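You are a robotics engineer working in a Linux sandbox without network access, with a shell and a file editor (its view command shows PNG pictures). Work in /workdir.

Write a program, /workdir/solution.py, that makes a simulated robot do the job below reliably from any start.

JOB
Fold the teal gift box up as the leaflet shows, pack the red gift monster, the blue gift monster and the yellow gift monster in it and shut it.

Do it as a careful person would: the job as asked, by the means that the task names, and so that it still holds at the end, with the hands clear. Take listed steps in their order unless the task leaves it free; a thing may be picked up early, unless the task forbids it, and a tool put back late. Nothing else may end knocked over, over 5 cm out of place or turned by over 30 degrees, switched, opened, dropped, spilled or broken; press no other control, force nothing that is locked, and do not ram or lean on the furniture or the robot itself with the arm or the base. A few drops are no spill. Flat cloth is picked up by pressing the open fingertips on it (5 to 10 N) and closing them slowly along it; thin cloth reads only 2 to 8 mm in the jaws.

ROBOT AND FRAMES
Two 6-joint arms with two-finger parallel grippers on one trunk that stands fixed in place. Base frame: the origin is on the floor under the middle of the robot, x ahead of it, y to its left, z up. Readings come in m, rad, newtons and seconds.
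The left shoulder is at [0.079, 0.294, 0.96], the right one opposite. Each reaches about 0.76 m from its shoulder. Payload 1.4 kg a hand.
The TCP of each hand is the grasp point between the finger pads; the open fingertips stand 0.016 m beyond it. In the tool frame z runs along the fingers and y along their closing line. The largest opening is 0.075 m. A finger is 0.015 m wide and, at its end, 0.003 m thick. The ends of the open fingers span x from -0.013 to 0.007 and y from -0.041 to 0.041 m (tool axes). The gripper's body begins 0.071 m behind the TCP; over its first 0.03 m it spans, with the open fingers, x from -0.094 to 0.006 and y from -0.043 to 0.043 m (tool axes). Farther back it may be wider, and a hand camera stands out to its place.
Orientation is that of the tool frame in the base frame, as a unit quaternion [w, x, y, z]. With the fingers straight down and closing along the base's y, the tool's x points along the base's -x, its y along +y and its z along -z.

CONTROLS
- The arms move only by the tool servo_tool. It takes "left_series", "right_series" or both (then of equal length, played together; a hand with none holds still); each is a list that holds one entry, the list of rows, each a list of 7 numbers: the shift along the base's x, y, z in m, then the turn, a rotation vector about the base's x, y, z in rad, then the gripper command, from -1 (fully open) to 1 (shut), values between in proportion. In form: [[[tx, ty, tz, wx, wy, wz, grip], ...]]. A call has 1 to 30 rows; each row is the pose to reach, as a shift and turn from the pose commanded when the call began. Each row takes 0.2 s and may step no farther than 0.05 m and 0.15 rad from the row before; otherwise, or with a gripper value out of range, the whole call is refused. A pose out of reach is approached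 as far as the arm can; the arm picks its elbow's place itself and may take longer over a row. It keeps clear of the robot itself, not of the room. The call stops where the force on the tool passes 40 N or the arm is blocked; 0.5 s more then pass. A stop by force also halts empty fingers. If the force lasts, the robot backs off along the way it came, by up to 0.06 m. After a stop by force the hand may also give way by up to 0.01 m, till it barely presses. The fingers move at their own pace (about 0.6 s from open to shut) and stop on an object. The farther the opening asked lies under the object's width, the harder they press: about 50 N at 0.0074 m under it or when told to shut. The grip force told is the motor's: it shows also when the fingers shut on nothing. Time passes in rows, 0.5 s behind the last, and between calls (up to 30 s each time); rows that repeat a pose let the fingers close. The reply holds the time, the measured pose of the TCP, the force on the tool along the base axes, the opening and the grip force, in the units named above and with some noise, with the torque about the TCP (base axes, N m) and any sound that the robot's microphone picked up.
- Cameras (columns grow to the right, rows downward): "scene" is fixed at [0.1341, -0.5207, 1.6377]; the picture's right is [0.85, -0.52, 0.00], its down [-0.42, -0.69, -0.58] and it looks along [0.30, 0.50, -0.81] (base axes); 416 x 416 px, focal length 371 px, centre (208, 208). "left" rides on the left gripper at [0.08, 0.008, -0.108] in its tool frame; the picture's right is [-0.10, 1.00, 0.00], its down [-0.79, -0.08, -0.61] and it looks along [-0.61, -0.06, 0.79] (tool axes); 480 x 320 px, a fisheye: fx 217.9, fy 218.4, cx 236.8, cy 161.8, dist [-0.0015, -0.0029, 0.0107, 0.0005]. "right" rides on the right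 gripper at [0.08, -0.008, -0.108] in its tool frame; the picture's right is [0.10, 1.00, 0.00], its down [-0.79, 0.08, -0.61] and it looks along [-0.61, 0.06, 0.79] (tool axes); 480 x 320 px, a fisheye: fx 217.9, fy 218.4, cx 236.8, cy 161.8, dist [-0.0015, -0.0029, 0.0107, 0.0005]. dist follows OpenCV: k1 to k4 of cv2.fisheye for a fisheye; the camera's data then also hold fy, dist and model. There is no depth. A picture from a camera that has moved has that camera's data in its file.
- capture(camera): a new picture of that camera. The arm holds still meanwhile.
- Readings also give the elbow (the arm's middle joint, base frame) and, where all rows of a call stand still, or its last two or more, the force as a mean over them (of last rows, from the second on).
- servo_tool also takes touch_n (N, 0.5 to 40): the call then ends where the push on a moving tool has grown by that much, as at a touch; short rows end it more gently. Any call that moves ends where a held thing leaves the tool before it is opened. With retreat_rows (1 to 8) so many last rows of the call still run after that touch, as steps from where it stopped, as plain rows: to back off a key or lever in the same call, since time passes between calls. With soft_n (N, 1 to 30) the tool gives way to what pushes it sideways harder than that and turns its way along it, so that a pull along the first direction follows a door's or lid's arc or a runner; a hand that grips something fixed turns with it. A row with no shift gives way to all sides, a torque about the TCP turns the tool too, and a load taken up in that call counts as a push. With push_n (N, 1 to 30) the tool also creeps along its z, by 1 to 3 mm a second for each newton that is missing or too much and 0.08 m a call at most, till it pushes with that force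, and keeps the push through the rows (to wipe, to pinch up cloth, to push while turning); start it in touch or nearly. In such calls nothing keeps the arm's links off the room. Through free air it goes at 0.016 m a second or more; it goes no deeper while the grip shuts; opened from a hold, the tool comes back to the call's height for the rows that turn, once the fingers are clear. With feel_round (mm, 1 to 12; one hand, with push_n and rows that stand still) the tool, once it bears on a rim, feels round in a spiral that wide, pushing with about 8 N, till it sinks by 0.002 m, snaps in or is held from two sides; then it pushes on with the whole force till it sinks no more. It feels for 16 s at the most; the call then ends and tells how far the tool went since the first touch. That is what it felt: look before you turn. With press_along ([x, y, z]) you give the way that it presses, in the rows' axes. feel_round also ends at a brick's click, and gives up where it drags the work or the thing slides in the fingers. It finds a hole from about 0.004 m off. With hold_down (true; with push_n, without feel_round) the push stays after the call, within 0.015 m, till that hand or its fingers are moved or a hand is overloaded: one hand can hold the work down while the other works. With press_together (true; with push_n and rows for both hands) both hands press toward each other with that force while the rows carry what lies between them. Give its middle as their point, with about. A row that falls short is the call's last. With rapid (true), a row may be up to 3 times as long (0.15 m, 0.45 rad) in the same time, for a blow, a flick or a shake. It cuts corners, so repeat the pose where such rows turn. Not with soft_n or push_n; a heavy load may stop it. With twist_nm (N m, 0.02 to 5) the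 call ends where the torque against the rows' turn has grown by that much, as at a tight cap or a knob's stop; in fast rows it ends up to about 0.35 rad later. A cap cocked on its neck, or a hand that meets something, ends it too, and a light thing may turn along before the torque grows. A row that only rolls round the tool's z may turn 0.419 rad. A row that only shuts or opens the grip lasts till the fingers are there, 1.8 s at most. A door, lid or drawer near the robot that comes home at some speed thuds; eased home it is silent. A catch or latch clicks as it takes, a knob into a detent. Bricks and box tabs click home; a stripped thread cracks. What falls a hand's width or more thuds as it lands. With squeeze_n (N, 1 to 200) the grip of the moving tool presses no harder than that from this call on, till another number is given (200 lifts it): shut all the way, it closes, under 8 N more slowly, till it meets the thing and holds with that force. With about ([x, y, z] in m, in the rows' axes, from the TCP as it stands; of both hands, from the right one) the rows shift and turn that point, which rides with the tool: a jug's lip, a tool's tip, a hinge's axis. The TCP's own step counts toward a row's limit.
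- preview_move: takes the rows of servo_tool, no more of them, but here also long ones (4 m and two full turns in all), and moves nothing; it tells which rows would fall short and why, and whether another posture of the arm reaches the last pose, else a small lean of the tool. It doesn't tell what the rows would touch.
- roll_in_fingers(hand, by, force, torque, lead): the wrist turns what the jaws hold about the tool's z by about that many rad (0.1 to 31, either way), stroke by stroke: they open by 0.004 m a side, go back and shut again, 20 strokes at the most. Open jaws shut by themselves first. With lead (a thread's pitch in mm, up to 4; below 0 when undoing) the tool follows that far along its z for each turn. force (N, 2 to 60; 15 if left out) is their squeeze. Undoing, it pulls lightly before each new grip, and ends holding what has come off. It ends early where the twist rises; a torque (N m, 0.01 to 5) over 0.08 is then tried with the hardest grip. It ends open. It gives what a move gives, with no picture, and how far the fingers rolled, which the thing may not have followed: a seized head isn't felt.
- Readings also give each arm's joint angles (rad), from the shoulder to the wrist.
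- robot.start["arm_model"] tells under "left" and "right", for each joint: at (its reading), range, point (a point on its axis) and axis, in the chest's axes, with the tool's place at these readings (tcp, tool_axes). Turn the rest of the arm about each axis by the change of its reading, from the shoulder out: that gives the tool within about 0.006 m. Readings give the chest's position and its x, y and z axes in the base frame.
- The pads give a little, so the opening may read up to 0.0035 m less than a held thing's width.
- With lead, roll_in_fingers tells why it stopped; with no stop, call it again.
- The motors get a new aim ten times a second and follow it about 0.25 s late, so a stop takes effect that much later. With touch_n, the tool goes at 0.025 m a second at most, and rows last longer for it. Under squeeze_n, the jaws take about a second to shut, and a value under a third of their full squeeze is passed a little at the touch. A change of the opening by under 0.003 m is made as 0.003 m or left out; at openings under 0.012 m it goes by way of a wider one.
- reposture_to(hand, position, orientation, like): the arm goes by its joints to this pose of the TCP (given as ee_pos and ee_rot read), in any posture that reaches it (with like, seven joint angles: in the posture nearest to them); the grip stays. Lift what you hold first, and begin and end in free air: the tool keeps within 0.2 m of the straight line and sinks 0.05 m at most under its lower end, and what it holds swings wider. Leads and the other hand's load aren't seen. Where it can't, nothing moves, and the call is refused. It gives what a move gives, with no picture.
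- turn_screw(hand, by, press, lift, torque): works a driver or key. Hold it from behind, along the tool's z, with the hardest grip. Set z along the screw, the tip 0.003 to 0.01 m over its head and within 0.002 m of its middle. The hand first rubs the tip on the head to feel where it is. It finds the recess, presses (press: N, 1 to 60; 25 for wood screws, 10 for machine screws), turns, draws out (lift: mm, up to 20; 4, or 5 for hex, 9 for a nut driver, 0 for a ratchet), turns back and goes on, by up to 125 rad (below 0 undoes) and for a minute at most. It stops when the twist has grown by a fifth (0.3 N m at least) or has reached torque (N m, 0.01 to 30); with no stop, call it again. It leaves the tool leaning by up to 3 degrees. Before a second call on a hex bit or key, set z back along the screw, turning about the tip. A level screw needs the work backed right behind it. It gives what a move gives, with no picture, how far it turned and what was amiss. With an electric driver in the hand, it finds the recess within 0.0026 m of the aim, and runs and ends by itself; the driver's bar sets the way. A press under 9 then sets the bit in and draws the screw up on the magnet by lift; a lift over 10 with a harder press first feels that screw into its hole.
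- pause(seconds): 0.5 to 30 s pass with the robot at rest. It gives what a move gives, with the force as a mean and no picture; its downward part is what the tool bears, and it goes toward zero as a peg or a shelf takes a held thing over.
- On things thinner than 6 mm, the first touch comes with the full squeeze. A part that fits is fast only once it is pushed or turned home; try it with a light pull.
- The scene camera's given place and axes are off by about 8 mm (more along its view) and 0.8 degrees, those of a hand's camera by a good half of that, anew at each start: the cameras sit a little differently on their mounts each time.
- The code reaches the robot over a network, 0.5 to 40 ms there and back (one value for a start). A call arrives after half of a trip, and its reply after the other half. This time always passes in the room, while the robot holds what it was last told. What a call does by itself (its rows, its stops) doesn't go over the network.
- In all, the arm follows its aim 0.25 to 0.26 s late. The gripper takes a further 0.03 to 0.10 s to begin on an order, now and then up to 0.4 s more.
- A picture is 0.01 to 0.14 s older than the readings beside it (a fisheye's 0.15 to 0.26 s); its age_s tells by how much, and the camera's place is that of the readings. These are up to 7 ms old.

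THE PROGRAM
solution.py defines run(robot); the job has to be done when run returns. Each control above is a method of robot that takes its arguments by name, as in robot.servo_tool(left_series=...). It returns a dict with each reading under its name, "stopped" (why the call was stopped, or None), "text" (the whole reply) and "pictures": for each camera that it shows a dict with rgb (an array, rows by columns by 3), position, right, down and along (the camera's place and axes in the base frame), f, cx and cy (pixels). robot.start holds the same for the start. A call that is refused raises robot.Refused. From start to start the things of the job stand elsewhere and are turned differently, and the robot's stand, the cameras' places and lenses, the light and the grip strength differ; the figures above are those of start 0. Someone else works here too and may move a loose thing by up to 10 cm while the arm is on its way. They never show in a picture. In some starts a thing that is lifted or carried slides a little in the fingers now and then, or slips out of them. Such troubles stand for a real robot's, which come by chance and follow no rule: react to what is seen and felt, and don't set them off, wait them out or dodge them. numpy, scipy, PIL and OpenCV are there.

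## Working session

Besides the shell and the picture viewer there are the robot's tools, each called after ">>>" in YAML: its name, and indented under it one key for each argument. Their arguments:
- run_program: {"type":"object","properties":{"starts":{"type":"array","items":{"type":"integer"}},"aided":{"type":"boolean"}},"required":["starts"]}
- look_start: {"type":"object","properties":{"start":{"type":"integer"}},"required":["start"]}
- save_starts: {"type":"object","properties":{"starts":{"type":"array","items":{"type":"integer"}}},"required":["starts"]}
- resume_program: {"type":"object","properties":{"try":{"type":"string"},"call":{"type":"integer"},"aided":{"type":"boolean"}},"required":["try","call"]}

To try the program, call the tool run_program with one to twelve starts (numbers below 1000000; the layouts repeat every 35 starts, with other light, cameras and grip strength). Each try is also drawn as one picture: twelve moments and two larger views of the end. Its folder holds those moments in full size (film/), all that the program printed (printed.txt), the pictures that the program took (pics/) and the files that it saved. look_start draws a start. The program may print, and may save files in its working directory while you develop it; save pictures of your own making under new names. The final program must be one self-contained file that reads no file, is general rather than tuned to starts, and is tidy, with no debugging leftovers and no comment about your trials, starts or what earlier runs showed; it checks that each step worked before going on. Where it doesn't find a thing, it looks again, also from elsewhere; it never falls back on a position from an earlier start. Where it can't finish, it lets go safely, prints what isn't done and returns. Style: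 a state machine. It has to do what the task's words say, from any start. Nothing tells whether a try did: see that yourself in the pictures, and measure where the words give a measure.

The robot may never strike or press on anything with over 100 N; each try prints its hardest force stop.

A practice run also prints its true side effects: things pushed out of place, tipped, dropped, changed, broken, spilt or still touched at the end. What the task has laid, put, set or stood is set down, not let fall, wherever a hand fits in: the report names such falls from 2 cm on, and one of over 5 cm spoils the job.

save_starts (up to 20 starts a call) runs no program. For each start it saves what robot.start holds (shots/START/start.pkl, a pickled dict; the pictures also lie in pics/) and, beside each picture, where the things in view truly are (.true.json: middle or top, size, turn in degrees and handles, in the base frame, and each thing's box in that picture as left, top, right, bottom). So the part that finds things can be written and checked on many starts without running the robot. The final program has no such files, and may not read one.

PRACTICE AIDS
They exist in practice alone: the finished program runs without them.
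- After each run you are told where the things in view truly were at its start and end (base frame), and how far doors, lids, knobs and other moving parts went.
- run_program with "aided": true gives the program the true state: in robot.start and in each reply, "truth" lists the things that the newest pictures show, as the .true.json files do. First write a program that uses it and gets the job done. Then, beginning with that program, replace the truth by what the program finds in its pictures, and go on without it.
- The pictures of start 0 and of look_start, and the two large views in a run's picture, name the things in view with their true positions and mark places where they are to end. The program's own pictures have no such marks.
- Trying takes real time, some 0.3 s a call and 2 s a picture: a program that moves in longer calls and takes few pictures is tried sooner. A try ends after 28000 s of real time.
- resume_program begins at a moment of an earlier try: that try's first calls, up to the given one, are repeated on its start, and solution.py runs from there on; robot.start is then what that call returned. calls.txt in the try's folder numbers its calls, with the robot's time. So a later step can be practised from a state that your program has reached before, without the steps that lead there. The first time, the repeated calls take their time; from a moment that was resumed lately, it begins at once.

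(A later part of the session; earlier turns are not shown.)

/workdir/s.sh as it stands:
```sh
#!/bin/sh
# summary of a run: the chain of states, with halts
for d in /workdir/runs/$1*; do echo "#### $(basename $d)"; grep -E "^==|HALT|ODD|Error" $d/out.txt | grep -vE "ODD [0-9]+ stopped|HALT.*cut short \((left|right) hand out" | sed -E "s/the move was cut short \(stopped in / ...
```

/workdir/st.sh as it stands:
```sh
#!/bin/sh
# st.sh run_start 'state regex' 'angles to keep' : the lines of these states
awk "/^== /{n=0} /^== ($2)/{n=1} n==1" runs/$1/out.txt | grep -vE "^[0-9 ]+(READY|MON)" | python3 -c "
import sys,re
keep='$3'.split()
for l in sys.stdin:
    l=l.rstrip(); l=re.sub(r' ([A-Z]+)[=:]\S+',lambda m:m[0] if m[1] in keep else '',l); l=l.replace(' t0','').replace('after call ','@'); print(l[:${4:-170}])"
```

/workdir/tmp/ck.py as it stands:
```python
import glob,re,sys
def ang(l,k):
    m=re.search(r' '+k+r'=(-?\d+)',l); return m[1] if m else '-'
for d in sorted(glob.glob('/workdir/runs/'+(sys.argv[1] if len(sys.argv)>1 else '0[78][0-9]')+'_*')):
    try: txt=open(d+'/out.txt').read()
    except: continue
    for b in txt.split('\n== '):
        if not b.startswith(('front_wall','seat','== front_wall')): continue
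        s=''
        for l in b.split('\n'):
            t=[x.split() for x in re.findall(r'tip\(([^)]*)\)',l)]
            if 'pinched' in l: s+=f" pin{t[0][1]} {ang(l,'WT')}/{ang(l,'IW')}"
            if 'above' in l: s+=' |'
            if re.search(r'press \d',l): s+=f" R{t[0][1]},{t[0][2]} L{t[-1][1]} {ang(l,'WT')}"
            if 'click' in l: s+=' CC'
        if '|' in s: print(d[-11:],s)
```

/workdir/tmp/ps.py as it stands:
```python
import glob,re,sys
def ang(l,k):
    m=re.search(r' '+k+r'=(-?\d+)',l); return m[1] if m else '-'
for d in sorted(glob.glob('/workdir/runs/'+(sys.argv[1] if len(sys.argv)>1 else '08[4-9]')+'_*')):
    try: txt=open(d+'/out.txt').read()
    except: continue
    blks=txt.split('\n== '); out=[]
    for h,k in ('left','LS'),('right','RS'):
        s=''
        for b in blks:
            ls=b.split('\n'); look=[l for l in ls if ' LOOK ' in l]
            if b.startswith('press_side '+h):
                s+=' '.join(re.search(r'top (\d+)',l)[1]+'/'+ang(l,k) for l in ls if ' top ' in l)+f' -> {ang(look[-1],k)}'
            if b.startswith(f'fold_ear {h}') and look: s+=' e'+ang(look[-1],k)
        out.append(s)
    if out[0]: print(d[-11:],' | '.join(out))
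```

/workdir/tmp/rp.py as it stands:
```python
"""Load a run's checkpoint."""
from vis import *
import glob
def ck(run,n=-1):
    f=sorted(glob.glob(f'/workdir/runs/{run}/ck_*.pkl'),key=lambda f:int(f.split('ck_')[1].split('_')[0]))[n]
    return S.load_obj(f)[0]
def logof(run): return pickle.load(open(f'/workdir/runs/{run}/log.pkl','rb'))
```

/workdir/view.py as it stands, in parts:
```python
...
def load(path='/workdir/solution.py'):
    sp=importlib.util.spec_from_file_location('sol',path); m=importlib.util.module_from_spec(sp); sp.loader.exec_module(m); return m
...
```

```bash
cd /workdir; ./s.sh 089 700; python3 tmp/ps.py 089 | sed -E 's/[0-9]+\/[0-9]+ //g'; python3 tmp/ck.py 089
```

```text
#### 089_start45
push@19 study@28 sides@43 pSL@66 pSR@82 tELf@97 fELf@107 fELb@119 tERf@131 fERf@141 fERb@153 tip@166 FW@175 [193 cc] drag@198 rWL@207 pWL@219 [222 the box is not as it was] pWL@228 [231 the box is not as it was] drag@237 pWL@246 [249 the box is not as it was] [253 row 9 (left hand): the arm was blocked; the commanded pose is now the measur] drag@260 pWL@269 
== END ('pW', 'left') after call 269 t=412.7 box [329 129 742] -89 t0 FW=90 WT=83 IW=96 LS=92 LFE=90 LBE=92 LLW=45 RS=92 RFE=90 RBE=91
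#### 089_start48
push@19 study@28 sides@43 pSL@66 pSR@80 tELf@96 fELf@106 fELb@118 tERf@130 fERf@140 fERb@152 tip@164 FW@173 [191 cc] drag@196 rWL@205 pWL@217 rWR@228 pWR@240 drag@251 BW@261 LF@270 red@279 [290 the red monster is not in the hand] blue@298 [308 the right hand cannot reach [ 583. -219.  847.]] blue@314 yellow@334 shut@354 
== END ('done',) after call 372 t=605.3 box [420  48 741] -4 t0 FW=89 WT=86 IW=94 BW=88 LID=95 LF=84 LS=90 LFE=90 LBE=89? LLW=95 RS=92 RFE=90? RBE=90 RLW=94
#### 089_start50
push@19 push@28 study@37 sides@49 [55 row 8 (left hand): the arm was blocked] sides@63 [69 row 8 (left hand): the arm was blocked] push@77 push@86 sides@95 [114 row 11 (left hand): the arm was blocked (arm near the other arm); the comman] pSL@122 pSR@138 tELf@152 fELf@162 fELb@178 tERf@190 fERf@200 fERb@213 drag@226 tip@235 FW@244 [260 cc] drag@265 rWL@274 pWL@286 [289 the box is not as it was] pWL@295 drag@306 pWL@316 [319 the box is not as it was] [323 row 9 (left hand): the arm was blocked; the commanded pose is now the measur] drag@330 pWL@340 
== END ('pW', 'left') after call 340 t=558.2 box [347 102 742] -84 t0 FW=90 WT=84 IW=95 LS=92 LFE=90 LBE=88 LLW=44 RS=91 RFE=90 RBE=91
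#### 089_start51
push@19 push@28 push@37 study@46 sides@58 [77 {'left  (row 11: the arm would meet the other arm; short by 0.003 m and 0.035] [79 {'right  (row 1: the arm would meet the other arm; short by 0.02 m and 0.017 ] [80 {'right  (row 1: the arm would meet the other arm; short by 0.029 m and 0.017] pSL@85 pSR@100 tELf@114 [118 the left hand is empty] tELf@124 fELf@134 fELb@146 tERf@159 fERf@169 fERb@182 tip@195 FW@204 [220 cc] drag@225 rWL@234 pWL@246 rWR@258 pWR@270 drag@281 BW@291 LF@300 red@309 blue@330 yellow@351 shut@372 [375 the box is not as it was] shut@381 [384 the box is not as it was] shut@390 [393 the box is not as it was] shut@399 
== END ('shut',) after call 399 t=629.6 box [437  56 741] -2 t0 FW=90 WT=83 IW=96 BW=28 LF=61 LS=89 LFE=90? LBE=85 LLW=95 RS=92? RFE=90? RBE=90 RLW=94
#### 089_start52
study@19 sides@31 pSL@54 pSR@69 tELf@83 fELf@93 fELb@105 tERf@119 fERf@129 fERb@142 tip@155 FW@164 [180 cc] drag@185 rWL@194 pWL@206 rWR@217 pWR@229 drag@240 BW@250 LF@259 red@268 blue@288 yellow@308 shut@328 
== END ('done',) after call 346 t=573.4 box [427  47 741] -2 t0 FW=89 WT=84 IW=95 BW=88 LID=95 LF=85 LS=90 LFE=90 LBE=89 LLW=95? RS=92? RFE=90 RBE=90 RLW=95?
#### 089_start54
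push@19 push@28 study@37 sides@49 [68 {'right  (row 11: the arm would meet the other arm; short by 0.004 m and 0.07] pSL@76 pSR@92 tELf@107 fELf@117 fELb@130 tERf@144 fERf@154 fERb@167 drag@180 tip@189 FW@198 [216 cc] drag@221 rWL@231 pWL@243 drag@254 rWR@264 [271 row 14 (right hand): the arm was blocked; the commanded pose is now the meas] pWR@279 [284 row 12 (right hand): F 40 N ] pWR@292 drag@303 BW@313 LF@322 red@331 blue@350 yellow@370 shut@390 
== END ('done',) after call 408 t=676.8 box [414  61 741] -1 t0 FW=89 WT=87 IW=92 BW=88 LID=95 LF=85 LS=91 LFE=90 LBE=90 LLW=96? RS=92? RFE=90 RBE=90 RLW=94?
#### 089_start55
push@19 push@28 push@37 push@46 [51 row 5 (right hand): F 40 N ] study@59 sides@71 pSL@94 pSR@108 tELf@124 fELf@134 fELb@146 tERf@159 fERf@169 fERb@182 drag@195 tip@204 FW@213 [229 cc] drag@234 rWL@244 pWL@256 rWR@267 pWR@279 drag@290 BW@300 LF@309 red@318 blue@338 yellow@358 shut@378 
== END ('done',) after call 396 t=633.1 box [395  52 741] -16 t0 FW=90 WT=84 IW=95 BW=88 LID=95 LF=85 LS=91 LFE=90 LBE=90 LLW=94 RS=91? RFE=90 RBE=90? RLW=94
#### 089_start56
[12 the left hand cannot look at [380. 300. 740.]] survey@15 [27 the left hand cannot look at [380. 300. 740.]] survey@30 [42 the left hand cannot look at [380. 300. 740.]] survey@45 
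== END ('survey',) after call 45 t=42.5 box [341 238 741] 5 t0 
089_start45 -> 95 e91 e87 | -> 92 e88 e90
089_start48 -> 93 e88 e88 | -> 85 e85 e86
089_start50 -> 95 e92 e92 | -> 93 e92 e90
089_start51 -> 93 e92 e92 | -> 92 e92 e92
089_start52 -> 94 e92 e90 | -> 92 e86 e89
089_start54 -> 95 e88 e88 | -> 92 e91 e92
089_start55 -> 92 e92 e92 | -> 85 e85 e85
089_start45  pin-69 70/110 | CC R-70,50 L-70 83
089_start48  pin-71 73/107 | CC R-72,52 L-71 86
089_start50  pin-68 69/111 | CC R-65,53 L-69 84
089_start51  pin-66 70/110 | CC R-65,52 L-68 83
089_start52  pin-68 70/110 | CC R-67,53 L-69 84
089_start54  pin-70 70/111 | CC R-71,50 L-71 87
089_start55  pin-69 72/109 | CC R-69,52 L-70 84
```

```bash
cd /workdir; grep -hE "READY" runs/089_start*/out.txt | awk '{for(i=1;i<=NF;i++) if($i ~ /\]$/){print $(i+1), $(i+2); break}}' | awk '{r=$2/($1+1); b=(r>0.04)?"z":(r>0.02)?"y":(r>0.01)?"x":"w"; c[b]++} END{for(k in c) print k,c[k]}'; for r in 45 50 51; do grep -E "READY|LOOK|HALT|^==" runs/089_start$r/out.txt | grep -B3 -A1 "not as it was" | sed -E 's/\| box.*//' | cut -c1-120 | head -12; done; cat tmp/lk.py | head -30
```

```text
w 123
x 26
y 3
z 9
219 LOOK [  8.1 -11.6  -2.3] 69300 0 LFE:94/90 LBE:96/92 RBE:99/91 
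== press_wing left after call 219 t=351.8
222 READY [ 7.7 -8.9 -1. ] 28465 7930 LBE:96/92 RBE:99/91 | 
   HALT 222 the box is not as it was
228 LOOK [  8.8 -10.2  -2.1] 88420 15 LFE:95/90 LBE:96/92 RBE:99/91 
== press_wing left after call 228 t=360.7
231 READY [  9.4 -10.7  -2.1] 28081 8643 LBE:96/92 RBE:99/91 | 
   HALT 231 the box is not as it was
237 LOOK [  8.9 -10.1  -2.1] 88605 5 LFE:95/90 LBE:96/92 RBE:99/91 
--
246 LOOK [  6.3 -10.2  -2. ] 89516 5 LFE:95/90 LBE:97/92 RS:97/92 RBE:99/91 
== press_wing left after call 246 t=383.7
286 LOOK [-5.  14.6  2.4] 68020 0 LBE:94/88 RS:95/91 RBE:99/91 
== press_wing left after call 286 t=487.7
289 READY [-3.8 13.2  2. ] 29107 2713 LBE:94/88 LLW:48/44 RS:95/91 RBE:99/91 | 
   HALT 289 the box is not as it was
295 LOOK [-10.3  13.1   2.7] 87308 0 LS:96/92 LBE:93/88 RS:95/91 RBE:100/91 
--
316 LOOK [-6.8 14.8  2.1] 90918 0 LS:96/92 LBE:93/88 RBE:100/91 
== press_wing left after call 316 t=528.1
319 READY [-6.8 13.9  2.1] 30534 3436 LS:96/92 LBE:93/88 LLW:48/44 RBE:100/91 | 
   HALT 319 the box is not as it was
   HALT 323 the move was cut short (stopped in row 9 (left hand): the arm was blocked; the commanded pose is now the mea
372 LOOK [-8.9  1.1  0.4] 84811 806 LS:109/89 LBE:110/85 LLW:104/95 RBE:95/90 RLW:99/94 
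== shut after call 372 t=599.1
375 READY [-10.8   0.7  -0.3] 42724 2762 LS:109/89 LLW:104/95 RS:96/92 RBE:95/90 RLW:98/94 | 
   HALT 375 the box is not as it was
381 LOOK [-8.7  1.9  0.6] 84478 870 LS:109/89 LBE:110/85 LLW:104/95 RBE:96/90 RLW:99/94 
== shut after call 381 t=609.2
384 READY [-10.6   1.6  -0.1] 42745 2523 LS:109/89 LLW:104/95 RS:97/92 RBE:96/90 RLW:99/94 | 
   HALT 384 the box is not as it was
390 LOOK [-8.9  1.4  0.5] 84355 993 LS:109/89 LBE:110/85 LLW:104/95 RBE:96/90 RLW:98/94 
== shut after call 390 t=619.4
393 READY [-10.3   0.9  -0.1] 43079 2724 LS:109/89 LLW:104/95 RS:96/92 RBE:96/90 RLW:98/94 | 
   HALT 393 the box is not as it was
"""Overlay the looks of a run: lk.py run:n [run:n...]"""
from rp import *
import functools
logof=functools.lru_cache(2)(logof)
def looks_of(run): return pickle.load(open(f'/workdir/runs/{run}/looks.pkl','rb'))
RIG=S.Rig(type('R',(),dict(start=pickle.load(open('/workdir/shots/0/start.pkl','rb')))))
def hands_of(e):
    out=[]
    for a in RIG.arms:
        a.read(e['r']); a.offset=e['arms'][a.name]['offset'] if e['arms'] else np.zeros(6); out+=[a.pose()(p) for p in S.hand_parts(a.opening)[1:]]
    return out
def pics_at(run,n):
    L=logof(run); k=[l for l in looks_of(run) if l['n']==n and l['cams']][-1]; out=[]
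    caps=[[e for e in L if e['call']=='capture' and e['n']<=n and c[0] in e['pics']][-1] for c in k['cams']]
    for e,(name,R,p) in zip(caps,k['cams']):
        P=S.Picture(e['pics'][name]); P.camera=S.Frame(R,p); P.sort(hands_of(e)); P.name=name; out.append(P)
    return k,out,caps[-1]['truth']
def mkbox(t): return S.Box(*t[0],t[1])
if __name__=='__main__':
    ims=[]
    for a in sys.argv[1:]:
        run,n=a.split(':'); k,ps,_=pics_at(run,int(n))
        for p in ps:
            m=masks(p); m[p.clear==0]//=3; ims+=[overlay(p,mkbox(k['box'])),m]
    tile(ims,4,220)
```

```bash
cd /workdir/tmp; python3 lk.py 089_start45:222 089_start50:289 089_start51:375 089_start51:372; ls -t *.png ../*.png 2>/dev/null | head -2; grep -n "def tile" -A8 ../view.py rp.py ../dev.py 2>/dev/null | grep -i "imwrite\|save"; sed -n 1,125p ../src/d_sight.py
```

```text
a.png
m2.png


# ---------------------------------------------------------------- seeing the box

WOOD = np.array([173.0, 144, 106])    # the table's colour in white light
COLOURS = "red", "blue", "yellow"
MONSTER = 20    # how high a monster's middle lies


def disc(radius):
    return cv2.getStructuringElement(cv2.MORPH_ELLIPSE, (2 * radius + 1,) * 2)


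def joined(mask, seeds):
    """The blobs of a mask that hold a seed."""
    _, blobs = cv2.connectedComponents(mask)
    return np.isin(blobs, blobs[(mask & seeds) > 0])


def at_pixels(image, uv):
    """The image's values at these pixels; zero outside."""
    u, v = np.moveaxis(np.rint(uv).astype(int), -1, 0)
    inside = (u >= 0) & (v >= 0) & (u < image.shape[1]) & (v < image.shape[0])
    return image[v * inside, u * inside] * inside


class Picture:
    """A picture with its lens and camera frame, sorted into teal card, bare table and the rest."""

    def __init__(self, data):
        self.given = self.camera = Frame(expr(logr(np.array([data["right"], data["down"], data["along"]]).T)), np.array(data["position"]) * 1000)
        self.focal, self.centre = np.array([data["f"], data.get("fy", data["f"])]), np.array([data["cx"], data["cy"]]) - 0.5
        self.lens = np.r_[data["dist"][::-1], 1] if "dist" in data else None
        self.rgb = cv2.GaussianBlur(np.float32(data["rgb"]), (0, 0), 0.7)

    def sort(self, hands):
        """Sorts the pixels; `hands` holds points on each part of the hands, which may look like the table."""
        hidden = np.zeros(self.rgb.shape[:2], np.uint8)
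        for part in map(self.camera.local, hands):
            if part[:, 2].min() > 10:
                cv2.fillPoly(hidden, [cv2.convexHull(np.int32(self.pixels(part)))], 1)
        r, g, b = np.moveaxis(self.rgb, -1, 0)
        teal = (g - r > 6 + 0.13 * g) & (b - g < 0.55 * (g - r)) & (b - r > 0.4 * (g - r))
        wood = (r - b > 8 + 0.16 * r) & (b > 0.25 * r) & (g > 0.58 * r) | (r > 240) & (r - b > 10)
        self.teal = cv2.morphologyEx(np.uint8(teal), cv2.MORPH_OPEN, disc(1))
        self.clear = (1 - cv2.dilate(hidden, disc(4))) & (cv2.blur(r + g + b, (15, 15)) > 25)
        self.wood = self.clear & wood
        self.evidence = np.int8(self.teal) - np.int8(self.wood)
        self.find_outline((g + b) / 2 - r)

    def bare(self):
        """The table's pixels, without those of white things in warm light."""
        r, _, b = np.moveaxis(self.rgb, -1, 0)
        warmth = (r - b) / (r + 1)
        usual = np.median(np.r_[warmth[(self.wood > 0) & (r < 245)], 0.3])
        return (self.wood > 0) & np.where(r < 245, warmth > 0.7 * usual, r - b > 30)

    def pixels(self, local):
        """Where points given in the camera's frame are in the picture."""
        across, depth = local[..., :2], local[..., 2]
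        if self.lens is None:
            return self.centre + self.focal * across / depth.clip(1e-3)[..., None]
        off = norm(across) + 1e-9
        angle = np.arctan2(off, depth).clip(0, 1.5)
        return self.centre + self.focal * across * (angle * np.polyval(self.lens, angle ** 2) / off)[..., None]

    def rays(self, uv):
        across = (uv - self.centre) / self.focal
        off = norm(across) + 1e-9
        angle = np.arctan(off) if self.lens is None else off
        for _ in range(0 if self.lens is None else 6):
            angle = off / np.polyval(self.lens, angle ** 2)
        return np.concatenate([across * (np.sin(angle) / off)[..., None], np.cos(angle)[..., None]], -1)

    def project(self, points):
        return self.pixels(self.camera.local(points))

    def on_level(self, uv, z):
        rays = self.rays(uv) @ self.camera.R.T
        return self.camera.p + rays * ((z - self.camera.p[2]) / rays[..., 2].clip(None, -1e-3))[..., None]

    def find_outline(self, tealness):
        """The rays along the border between card and table, with their outward normals."""
        solid = cv2.morphologyEx(self.teal, cv2.MORPH_CLOSE, disc(2))
        uv = np.argwhere(solid > cv2.erode(solid, disc(1)))[::2, ::-1].astype(float)
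        smooth = cv2.GaussianBlur(tealness, (0, 0), 1.2)
        out = -unit(np.stack([at_pixels(slope, uv) for slope in np.gradient(smooth)[::-1]], -1))
        keep = (at_pixels(self.wood, uv + 4 * out) & at_pixels(self.teal, uv - 2 * out)) > at_pixels(self.teal, uv + 8 * out)
        uv, out = uv[keep], out[keep]
        steps = np.arange(-2.5, 3.1, 0.5)
        profile = map_coordinates(tealness, (uv[:, None] + steps[:, None] * out[:, None]).T[::-1], order=1, mode="nearest").T
        fall = -np.diff(profile)
        fall = (fall - 0.4 * fall.max(1, keepdims=True)).clip(0) + 1e-6
        uv = uv + out * (fall @ (steps[1:] - 0.25) / fall.sum(1))[:, None]
        self.outline = self.rays(uv)
        self.outward = unit(self.rays(uv + out) - self.outline)

    def wedge_point(self, near):
        """The ray to the top of a wedge that shows about there against a plain ground, in a list; else an empty list."""
        u, v = corner = np.rint(self.pixels(near)).astype(int) - 9
        window = cv2.resize(self.rgb[v:v + 19, u:u + 19], None, fx=4, fy=4)
        ground, wedge = np.median(window[:8], (0, 1)), np.median(window[-8:, 28:48], (0, 1))
        share = (window - ground) @ (wedge - ground) / (norm(wedge - ground) ** 2 + 1)
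        if norm(wedge - ground) < 50 or np.abs(share[:12]).max() > 0.3 or np.abs(share[:40, [0, -1]]).max() > 0.3:
            return []
        uv = np.argwhere(share > 0.5)[:, ::-1]
        top = uv[:, 1].min()
        return [self.rays(corner + (np.array([uv[uv[:, 1] < top + 8, 0].mean(), top]) - 1.5) / 4)]

    def monster(self, colour, table):
        """The middle of the monster of this colour, if it shows whole on the table; else None."""
        balance = np.median(np.vstack([self.rgb[(self.wood > 0) & (self.rgb[..., 0] < 245)], WOOD]), 0)
        r, g, b = np.moveaxis(self.rgb * WOOD / WOOD[0] * balance[0] / balance, -1, 0)
        mask = {"red": (r > 1.7 * g + 8) & (b > 0.6 * g), "blue": (b > 1.45 * r + 8) & (b > 1.25 * g), "yellow": (b < 0.54 * g - 4) & (g > 0.71 * r)}
        uv = np.argwhere(cv2.morphologyEx(np.uint8(mask[colour]), cv2.MORPH_OPEN, disc(1)))[:, ::-1]
        points = self.on_level(uv, TABLE + MONSTER)
        cells = 3 * np.unique(np.rint(points[table.holds(points), :2] / 3), axis=0)
        if len(cells) < 50:
            return None
        middle = cells[cKDTree(cells).query_ball_point(cells, 30, return_length=True).argmax()]
        hull = cv2.moments(cv2.convexHull(np.float32(cells[norm(cells - middle) < 44])))
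        middle = np.array([hull["m10"], hull["m01"], (TABLE + MONSTER) * hull["m00"]]) / (hull["m00"] + 1e-6)
        around = middle + [(32 * cos(a), 32 * sin(a), 0) for a in range(0, 360, 30)]
        return middle if 800 < hull["m00"] < 4500 and at_pixels(self.clear, self.project(around)).all() else None
```

```bash
cd /workdir; sed -n 125,210p src/d_sight.py; grep -n "def tile" -A8 *.py tmp/rp.py | grep -E "imwrite|save"; ls -t *.png tmp/*.png /tmp/*.png 2>/dev/null | head -3; find . -maxdepth 2 -name "*.png" -mmin -5
```

```text
    def drawn(self, local):
        """The mask of a box whose rim points are given in the camera's frame."""
        mask, uv = np.zeros_like(self.teal), np.int32(self.pixels(local).clip(-2000, 2000) * 8)
        for i in range(len(PANELS)):
            cv2.fillPoly(mask, [uv[RIM_PANEL == i]], 1, shift=3)
        return mask

    def agreement(self, rim, camera=None):
        """The number of teal pixels that a box with this rim covers, less the table pixels that it covers."""
        return int((self.evidence * self.drawn((camera or self.camera).local(rim))).sum())

    def misfit(self, rim, camera):
        """The areas, in square millimetres, where the picture bears this box out and where it contradicts it."""
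        mask = self.drawn(camera.local(rim))
        wide = cv2.dilate(mask, disc(2))
        wrong = (joined(self.teal, mask) > wide).sum() + (cv2.erode(mask, disc(2)) & joined(self.wood, 1 - wide)).sum()
        return np.array([(mask & self.teal).sum(), wrong]) * (norm(camera.p - rim.mean(0)) / self.focal[0]) ** 2

    def matches(self, camera, rim, along, normal, scale):
        """Pairs of a rim point on the box's silhouette and an outline ray. Gives the rim points' numbers, by how many
        pixels they stand out, how that grows as they shift, and weights."""
        local, f = camera.local(rim), self.focal[0]
        far, along, normal = norm(local), along @ camera.R, normal @ camera.R
        out = unit(np.cross(local, along))
        out *= np.sign(dot(out, np.cross(along, normal)))[:, None]
        uv = self.pixels(local + out * np.maximum(5, 2.5 * far / f)[:, None])
        free = np.flatnonzero((at_pixels(1 - self.drawn(local), uv) > 0) & (local[:, 2] > 0.2 * far))
        if len(free) < 5 or len(self.outline) < 5:
            return np.zeros(0, int), np.zeros(0), np.zeros((0, 3)), np.zeros(0)
        ray, stiff = local / far[:, None], 6 + 2 * scale
        model, seen = np.c_[f * ray[free], stiff * out[free]], np.c_[f * self.outline, stiff * self.outward]
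        i, j = free[cKDTree(model).query(seen)[1]], np.arange(len(seen))
        if scale > 2:
            shown = at_pixels(self.evidence, uv[free]) != 0
            i, j = np.r_[i, free[shown]], np.r_[j, cKDTree(seen).query(model[shown])[1]]
        apart = f * (ray[i] - self.outline[j])
        beyond = dot(apart, out[i]) + MID * np.abs(dot(out[i], normal[i])) * f / far[i]
        aside = (norm(apart - dot(apart, out[i])[:, None] * out[i]) - 3 * f / far[i]).clip(0)
        weight = (dot(out[i], self.outward[j]) > 0.75) / (1 + (beyond ** 2 + aside ** 2) / (2 * scale) ** 2) ** 2
        return i, beyond, out[i] * (f / far[i])[:, None], weight


def fit_box(box, pictures, slack, shake, scales=(10, 7, 5, 3.5, 2.5, 1.7, 1.2, 0.9, 0.7, 0.7)):
    """Moves and bends the box till its silhouette lies on the pictures' outlines. `slack` is how far its place and
    angles, and `shake` how far the cameras (mm, degrees) may be off. Gives the box, and for each picture the camera's
    frame and how firmly the outline sets that."""
    n = 3 + len(CREASES)
    prior = 1 / np.r_[slack, np.tile(np.repeat([shake[0], np.radians(shake[1])], 3), len(pictures))] ** 2
    first, x = np.r_[box.place, [box.angles[name] for name in CREASES]], np.zeros(len(prior))
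    for scale in scales:
        rim, axes, (pivots, hinges) = box.rim(), box.rim_axes(), box.hinges()
        H, pull, firmness = np.diag(prior), prior * x, []
        for k, picture in enumerate(pictures):
            own = slice(n + 6 * k, n + 6 * k + 6)
            camera = picture.camera.nudged(x[own])
            i, beyond, slope, weight = picture.matches(camera, rim, *axes, scale)
            J, world = np.zeros((len(i), len(x))), slope @ camera.R.T
            J[:, :2], J[:, 2] = world[:, :2], np.radians(np.cross(rim[i] - box.frame.p, world)[:, 2])
            J[:, 3:n] = np.radians(dot(np.cross(rim[i, None] - pivots, world[:, None]), hinges)) * MOVED_BY[RIM_PANEL[i]]
            J[:, own] = -np.c_[slope, np.cross(camera.local(rim[i]), slope)]
            weighted = J.T * weight / (1.5 + scale) ** 2
            H, pull = H + weighted @ J, pull + weighted @ beyond
            firmness.append(weighted[own] @ J[:, own])
        x -= np.linalg.solve(H, pull)
        box = Box(*(first + x[:n])[:3], dict(zip(CREASES, (first + x[:n])[3:])))
    box.doubt = dict(zip(["x", "y", "yaw"] + CREASES, np.sqrt(np.diag(np.linalg.inv(H)))))
    return box, [picture.camera.nudged(twist) for picture, twist in zip(pictures, x[n:].reshape(-1, 6))], firmness


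def search_box(box, pictures, reach, turn):
    """A few unlike places, within `reach` and `turn` of the box's own, where much of it falls on teal and little on bare table."""
    points = box.frame.local(box.rim())
    middles = np.array([points[RIM_PANEL == i].mean(0) for i in range(len(PANELS))])[RIM_PANEL]
    points = (points + 6 * unit(middles - points))[::9]
    steps = np.arange(-reach, reach + 1, 12)
    shifts = np.stack(np.meshgrid(steps, steps, [0]), -1).reshape(-1, 3)
    found, best = [], []
    for yaw in box.place[2] + np.arange(-turn, turn + 1, 7.5):
        placed = on_table(*box.place[:2], yaw)(points) + shifts[:, None]
        score = sum(at_pixels(picture.evidence, picture.project(placed)).sum(1) for picture in pictures)
        found.append((score.max(), *(box.place + shifts[score.argmax()])[:2], yaw))
    for _, *place in sorted(found, reverse=True):
        if all(abs(wrap(place[2] - other.place[2])) > 25 for other in best):
            best.append(box.moved(place))
    return best[:3]
tmp/a.png
tmp/m2.png
tmp/m1.png
./tmp/a.png
```

View /workdir/tmp/a.png

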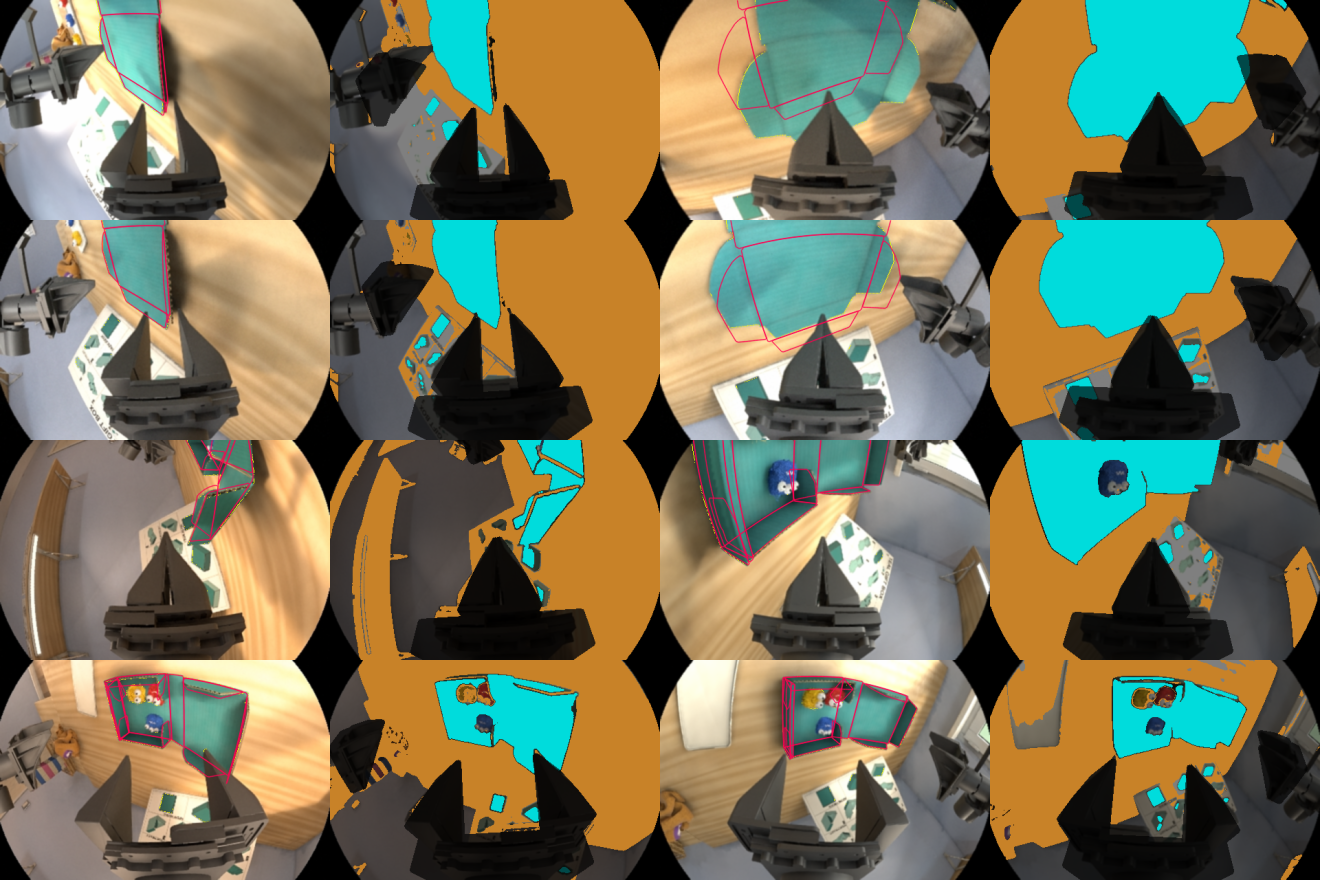

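```bash
cd /workdir; python3 - <<'E'
import pickle,numpy as np
import solution as S
np.set_printoptions(precision=1,suppress=True,linewidth=200)
for run,ns in (('089_start45',(219,220,221,222,223,224,225,250,251,252,253,254)),('089_start50',(287,289,296,298)),('089_start52',(207,209))):
    log={e['n']:e for e in pickle.load(open(f'runs/{run}/log.pkl','rb'))}
    for n in ns:
        e=log[n]; r=e['r']
        print(run[-2:],n,e['call'][:5],f"{r['time']:.1f}",*[f"{a[0]} {np.degrees(np.array(r[a+'_joint angles']))} lag{np.degrees(e['arms'][a]['sent']-np.array(r[a+'_joint angles'])[S.JOINTS]) if e['call']=='capture' else ''}" for a in ('left','right')],*[p.get('age_s') for p in (e['pics'] or {}).values()])
E
```

```text
45 219 captu 351.8 l [-7.5 32.9  0.  76.  70.9 62.7  0.5] lag[-0.4 -1.4  0.7  0.9 -1.  -0.9] r [29.  30.9  0.  82.1 40.5 68.1 35. ] lag[-0.2 -1.9 -1.5 -1.3 -0.9 -0.4] 0.181
45 220 servo 354.5 l [-14.9  66.6   0.   54.8  61.3  40.4  -3.1] lag r [36.  75.7  0.  25.5 44.  74.6 43. ] lag
45 221 captu 354.5 l [-14.9  66.6   0.   54.8  61.3  40.4  -3.1] lag[-0.   1.1 -1.  -1.3 -1.1 -0.5] r [36.  75.7  0.  25.5 44.  74.6 43. ] lag[ 0.4  2.1 -1.1  2.4  0.9  0.9] 0.213
45 222 captu 354.5 l [-14.9  66.6   0.   54.8  61.3  40.4  -3.1] lag[-0.   1.1 -1.  -1.3 -1.1 -0.5] r [36.  75.7  0.  25.5 44.  74.6 43. ] lag[ 0.4  2.1 -1.1  2.4  0.9  0.9] 0.186
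45 223 servo 355.8 l [-14.9  66.5   0.   55.   61.2  40.5  -3. ] lag r [35.9 76.4  0.  25.4 45.1 74.5 42.9] lag
45 224 servo 356.7 l [-18.5  64.9   0.   46.9  73.   40.6  -8. ] lag r [35.2 61.7  0.  39.3 45.2 74.1 42.1] lag
45 225 servo 358.1 l [-20.1  59.5   0.   34.5  86.6  40.6  -8.1] lag r [35.2 62.6  0.  40.  45.1 74.1 42. ] lag
45 250 servo 388.0 l [-5.2 84.7  0.  24.5 77.9 40.4 -2.6] lag r [30.6 54.4  0.  67.7 23.5 76.7 46.6] lag
45 251 servo 389.2 l [-5.2 79.5  0.  27.1 78.8 40.4 -1.8] lag r [30.1 44.7  0.  72.6 27.3 76.4 45.8] lag
45 252 servo 390.6 l [-5.2 80.2  0.  24.5 79.6 40.4 -1.8] lag r [29.4 39.6  0.  56.7 46.3 75.9 45.3] lag
45 253 servo 393.5 l [ -0.1   9.8   0.  110.1  58.1  63.3   9. ] lag r [ 28.6   8.8   0.  112.9  32.6  67.8  34.7] lag
45 254 servo 394.7 l [ -0.1   9.8   0.  110.6  57.9  63.3   9. ] lag r [ 28.6   8.8   0.  112.8  32.6  67.8  34.7] lag
50 287 servo 490.3 l [-7.7 64.7  0.  57.5 50.7 41.3 -3.6] lag r [31.3 75.7  0.  29.3 49.5 77.2 40.6] lag
50 289 captu 490.3 l [-7.7 64.7  0.  57.5 50.7 41.3 -3.6] lag[-0.5  1.3 -1.1 -0.9 -0.9  0.2] r [31.3 75.7  0.  29.3 49.5 77.2 40.6] lag[ 0.3  2.1 -3.4  1.9  0.9  0.6] 0.194
50 296 servo 499.5 l [-8.  62.9  0.  61.5 48.5 41.4 -2.9] lag r [31.4 74.1  0.  31.2 47.6 77.1 40.6] lag
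50 298 captu 499.5 l [-8.  62.9  0.  61.5 48.5 41.4 -2.9] lag[-0.3  1.1 -1.2  1.4 -1.   0.6] r [31.4 74.1  0.  31.2 47.6 77.1 40.6] lag[0.4 0.4 1.2 0.5 1.  0.5] 0.221
52 207 servo 334.6 l [-12.8  54.7   0.   78.   34.5  39.5   2.4] lag r [31.3 59.6  0.  64.9 18.1 74.5 45.3] lag
52 209 captu 334.6 l [-12.8  54.7   0.   78.   34.5  39.5   2.4] lag[-0.2  0.8 -1.  -1.8 -0.9  0.9] r [31.3 59.6  0.  64.9 18.1 74.5 45.3] lag[ 0.3  1.5 -1.5 -1.3  0.8  0.9] 0.2
```

```bash
cd /workdir; cat > tmp/jt.py <<'E'
import pickle,numpy as np,sys
sys.path.insert(0,'/workdir'); import solution as S
np.set_printoptions(precision=0,suppress=True,linewidth=200)
for spec in sys.argv[1:]:
    run,arm,a,b=spec.split(':'); arms={'l':['left'],'r':['right'],'b':['left','right']}[arm]
    for e in pickle.load(open(f'/workdir/runs/{run}/log.pkl','rb')):
        r=e['r']
        if int(a)<=e['n']<=int(b) and e['call']!='capture':
            print(e['n'],*[f"{x[0]} {np.degrees(np.array(r[x+'_joint angles']))[S.JOINTS]} goal{np.degrees(e['arms'][x]['goal'])} at{np.array(r[x+'_ee_pos'])*1000} F{np.array(r[x+'_wrist_force'])}" for x in arms])
E
python3 tmp/jt.py 089_start50:l:50:56 089_start54:r:268:272 089_start54:r:283:285; ./st.sh 089_start50 "raise_sides" "LS RS" 150 | sed -E 's/box \[[^]]*\] //' | head -8;  ./st.sh 089_start54 "raise_wing right|press_wing right" "RLW LLW" 150 | sed -E 's/box \[[^]]*\] //' | head -14; grep -E "under|level|grip:|both" runs/089_start5[14]/out.txt | head -9 | cut -c17-190; grep -c . runs/089_start56/out.txt; head -8 runs/089_start56/out.txt | cut -c1-150
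```

```text
50 l [ 17.  30. 116.  32.  84.  36.] goal[ 17.  30. 115.  32.  84.  36.] at[349. 166. 780.] F[-0. -0.  1.]
53 l [ 19.  36. 113.  28.  83.  38.] goal[ 19.  36. 114.  27.  84.  37.] at[358. 150. 758.] F[-6.  6.  4.]
54 l [ 19.  33. 113.  31.  83.  38.] goal[ 19.  32. 113.  31.  84.  38.] at[359. 149. 776.] F[-4.  6. -2.]
55 l [ 35.  17. 144. -10. 114.  50.] goal[ 36.  16. 144. -10. 115.  50.] at[346. 142. 776.] F[ 0. -0. -1.]
56 l [ 35.  17. 144. -10. 114.  50.] goal[ 35.  17. 144. -10. 114.  50.] at[346. 143. 776.] F[-0.  0. -0.]
268 r [27. 36. 86.  5. 66. 26.] goal[27. 35. 85.  5. 66. 26.] at[526.  36. 936.] F[-4. -1.  0.]
269 r [27. 36. 86.  5. 66. 26.] goal[27. 35. 85.  5. 66. 26.] at[526.  36. 936.] F[-4. -1.  0.]
270 r [ 29.  62.  81. -33.  49.  48.] goal[ 28.  62.  81. -33.  49.  48.] at[524. 108. 830.] F[ 3.  3. -2.]
271 r [ 45.  83.  20.  41. 103.  21.] goal[ 45.  86.  25.  48. 104.  20.] at[528. 140. 776.] F[-1. -2.  2.]
272 r [ 45.  83.  21.  41. 103.  21.] goal[ 45.  83.  20.  41. 103.  21.] at[524. 137. 768.] F[2. 2. 6.]
283 r [31. 71. 58.  1. 58. 40.] goal[31. 70. 58.  0. 58. 40.] at[539. 123. 781.] F[-3. -3.  0.]
284 r [37. 73. 50. 13. 70. 36.] goal[39. 73. 48. 11. 71. 38.] at[525. 148. 773.] F[2. 0. 0.]
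285 r [37. 72. 50. 12. 69. 37.] goal[37. 73. 50. 13. 70. 36.] at[522. 155. 781.] F[-2. -1.  2.]
== raise_sides @49 t=95.9
 53 push: L tip(-101 -6 8) err(1 -1 4) F(8 0 -4) g75.0 R tip(117 3 2) err(-3 -3 -1) F(0 0 -18) g0.0 | -62
 54 scoop [-136.    5.   21.]: L tip(-100 -6 25) err(1 1 -4) F(6 -0 1) g75.0 | -62 t4 RS=3
   ODD 55 stopped in row 8 (left hand): the arm was blocked (hand on something outside); the commanded pose is now the measured one
   HALT 55 the move was cut short (stopped in row 8 (left hand): the arm was blocked (hand on something outside); the commanded pose is now the measur
 63 LOOK [-5.2 16.3  2.3] 136490 0  | -62
== raise_sides @63 t=113.6
 67 push: L tip(-102 -7 8) err(0 -2 4) F(7 0 -3) g75.0 R tip(120 -2 2) err(-0 -7 -1) F(-1 1 -20) g0.0 | -62
== raise_wing right @264 t=440.2
268 taken: L tip(-94 11 25) err(-4 -4 -1) F(0 0 1) g2.1 | -68 LLW=96
269 tipped: L tip(-95 0 44) err(-5 -5 -2) F(0 1 1) g2.1 | -68 t13 LLW=96?
270 edge: R tip(98 189 77) err(-5 -2 -2) F(2 -1 0) g2.1 | -68 t14 LLW=96? RLW=28
   ODD 271 stopped in row 14 (right hand): the arm was blocked; the commanded pose is now the measured one
   HALT 271 the move was cut short (stopped in row 14 (right hand): the arm was blocked; the commanded pose is now the measured one)
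279 LOOK [ 4.1 -7.2 -0.7] 62706 0 LLW:102/96 | -66 LLW=96 RLW=43
== press_wing right @279 t=464.6
283 ready: R tip(105 198 24) err(0 -4 -11) F(0 -0 0) g29.9 | -66 LLW=96 RLW=43
   ODD 284 stopped in row 12 (right hand): the force on the tool passed its limit at 40 N (the readings are from after the stop); the commanded pose i
   HALT 284 the move was cut short (stopped in row 12 (right hand): the force on the tool passed its limit at 40 N (the readings are from after the st
292 LOOK [ 5.3 -6.8 -0.3] 60880 0 LLW:101/96 | -69 LLW=96 RLW=43
== press_wing right @292 t=480.2
296 ready: R tip(105 198 27) err(0 -4 -9) F(-0 0 0) g29.9 | -69 LLW=96 RLW=43
/out.txt: 70 grip: L tip(-104 -2 46) err(-4 1 -4) F(2 0 -0) g2.2 | box [408 129 760] -95 t12 BW=3 LS=15 RS=12
/out.txt: 74 under: L tip(-105 -2 129) err(0 -2 -5) F(-1 -1 2) g2.0 R tip(92 -1 64) err(0 -1 -3) F(1 -0 1) g75.0 | box [404 127 846] -97 t13 
/out.txt: 75 level: L tip(-103 -7 53) err(3 -7 1) F(1 1 -2) g2.2 R tip(98 -3 81) err(4 -3 -8) F(0 -0 1) g75.0 | box [402 125 792] -95 t3 LS=18 RS=3
/out.txt: 76 grip: L tip(-100 -3 55) err(4 -3 1) F(-1 -1 -1) g2.2 R tip(108 -7 54) err(-2 -7 -2) F(4 -1 2) g2.2 | box [404 122 788] -95 t1 BW=-2 LS=23 RS=27
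/out.txt:213 level: L tip(-23 -74 41) err(2 -3 -5) F(-1 -1 -1) g72.8 | box [429 128 741] -93 t0 FW=90 WT=84 IW=37 LS=89 LFE=94 LBE=91 RS=92 RFE=92 RBE=92
/out.txt: 61 grip: L tip(-97 -0 49) err(-1 4 -2) F(0 -0 1) g2.1 | box [416 151 763] -60 t14 BW=3 LS=13 RS=13
/out.txt: 65 under: L tip(-106 -5 128) err(0 -5 -6) F(-1 1 2) g2.1 R tip(91 -5 60) err(0 -4 -7) F(-1 2 0) g74.6 | box [408 154 846] -61 t13 LS=-3
/out.txt: 66 level: L tip(-107 1 53) err(-2 1 1) F(4 0 -2) g2.1 R tip(98 -1 81) err(4 -1 -9) F(-1 -0 1) g74.9 | box [414 158 791] -60 t2 LS=18 RS=3
/out.txt: 67 grip: L tip(-106 -4 53) err(-2 -4 -1) F(2 0 -1) g2.1 R tip(106 -4 50) err(-3 -4 -6) F(1 0 0) g2.1 | box [411 156 785] -60 t2 BW=-2 LS=24 RS=27
18
== survey after call 0 t=0.0
  0 SIGHT [ 4.9  0.1 -0.7] 147986 0  | 
  4 SIGHT [ 8.   0.6 -0.8] 146100 0  | 
  8 SIGHT [ 0.8 -0.5 -0. ] 188265 0  | 
 12 SIGHT [-2.6 -2.3 -1. ] 125771 0  | 
   HALT 12 the left hand cannot look at [380. 300. 740.]
== survey after call 15 t=13.4
 19 SIGHT [ 9.5  2.4 -0.8] 146561 0  | 
```

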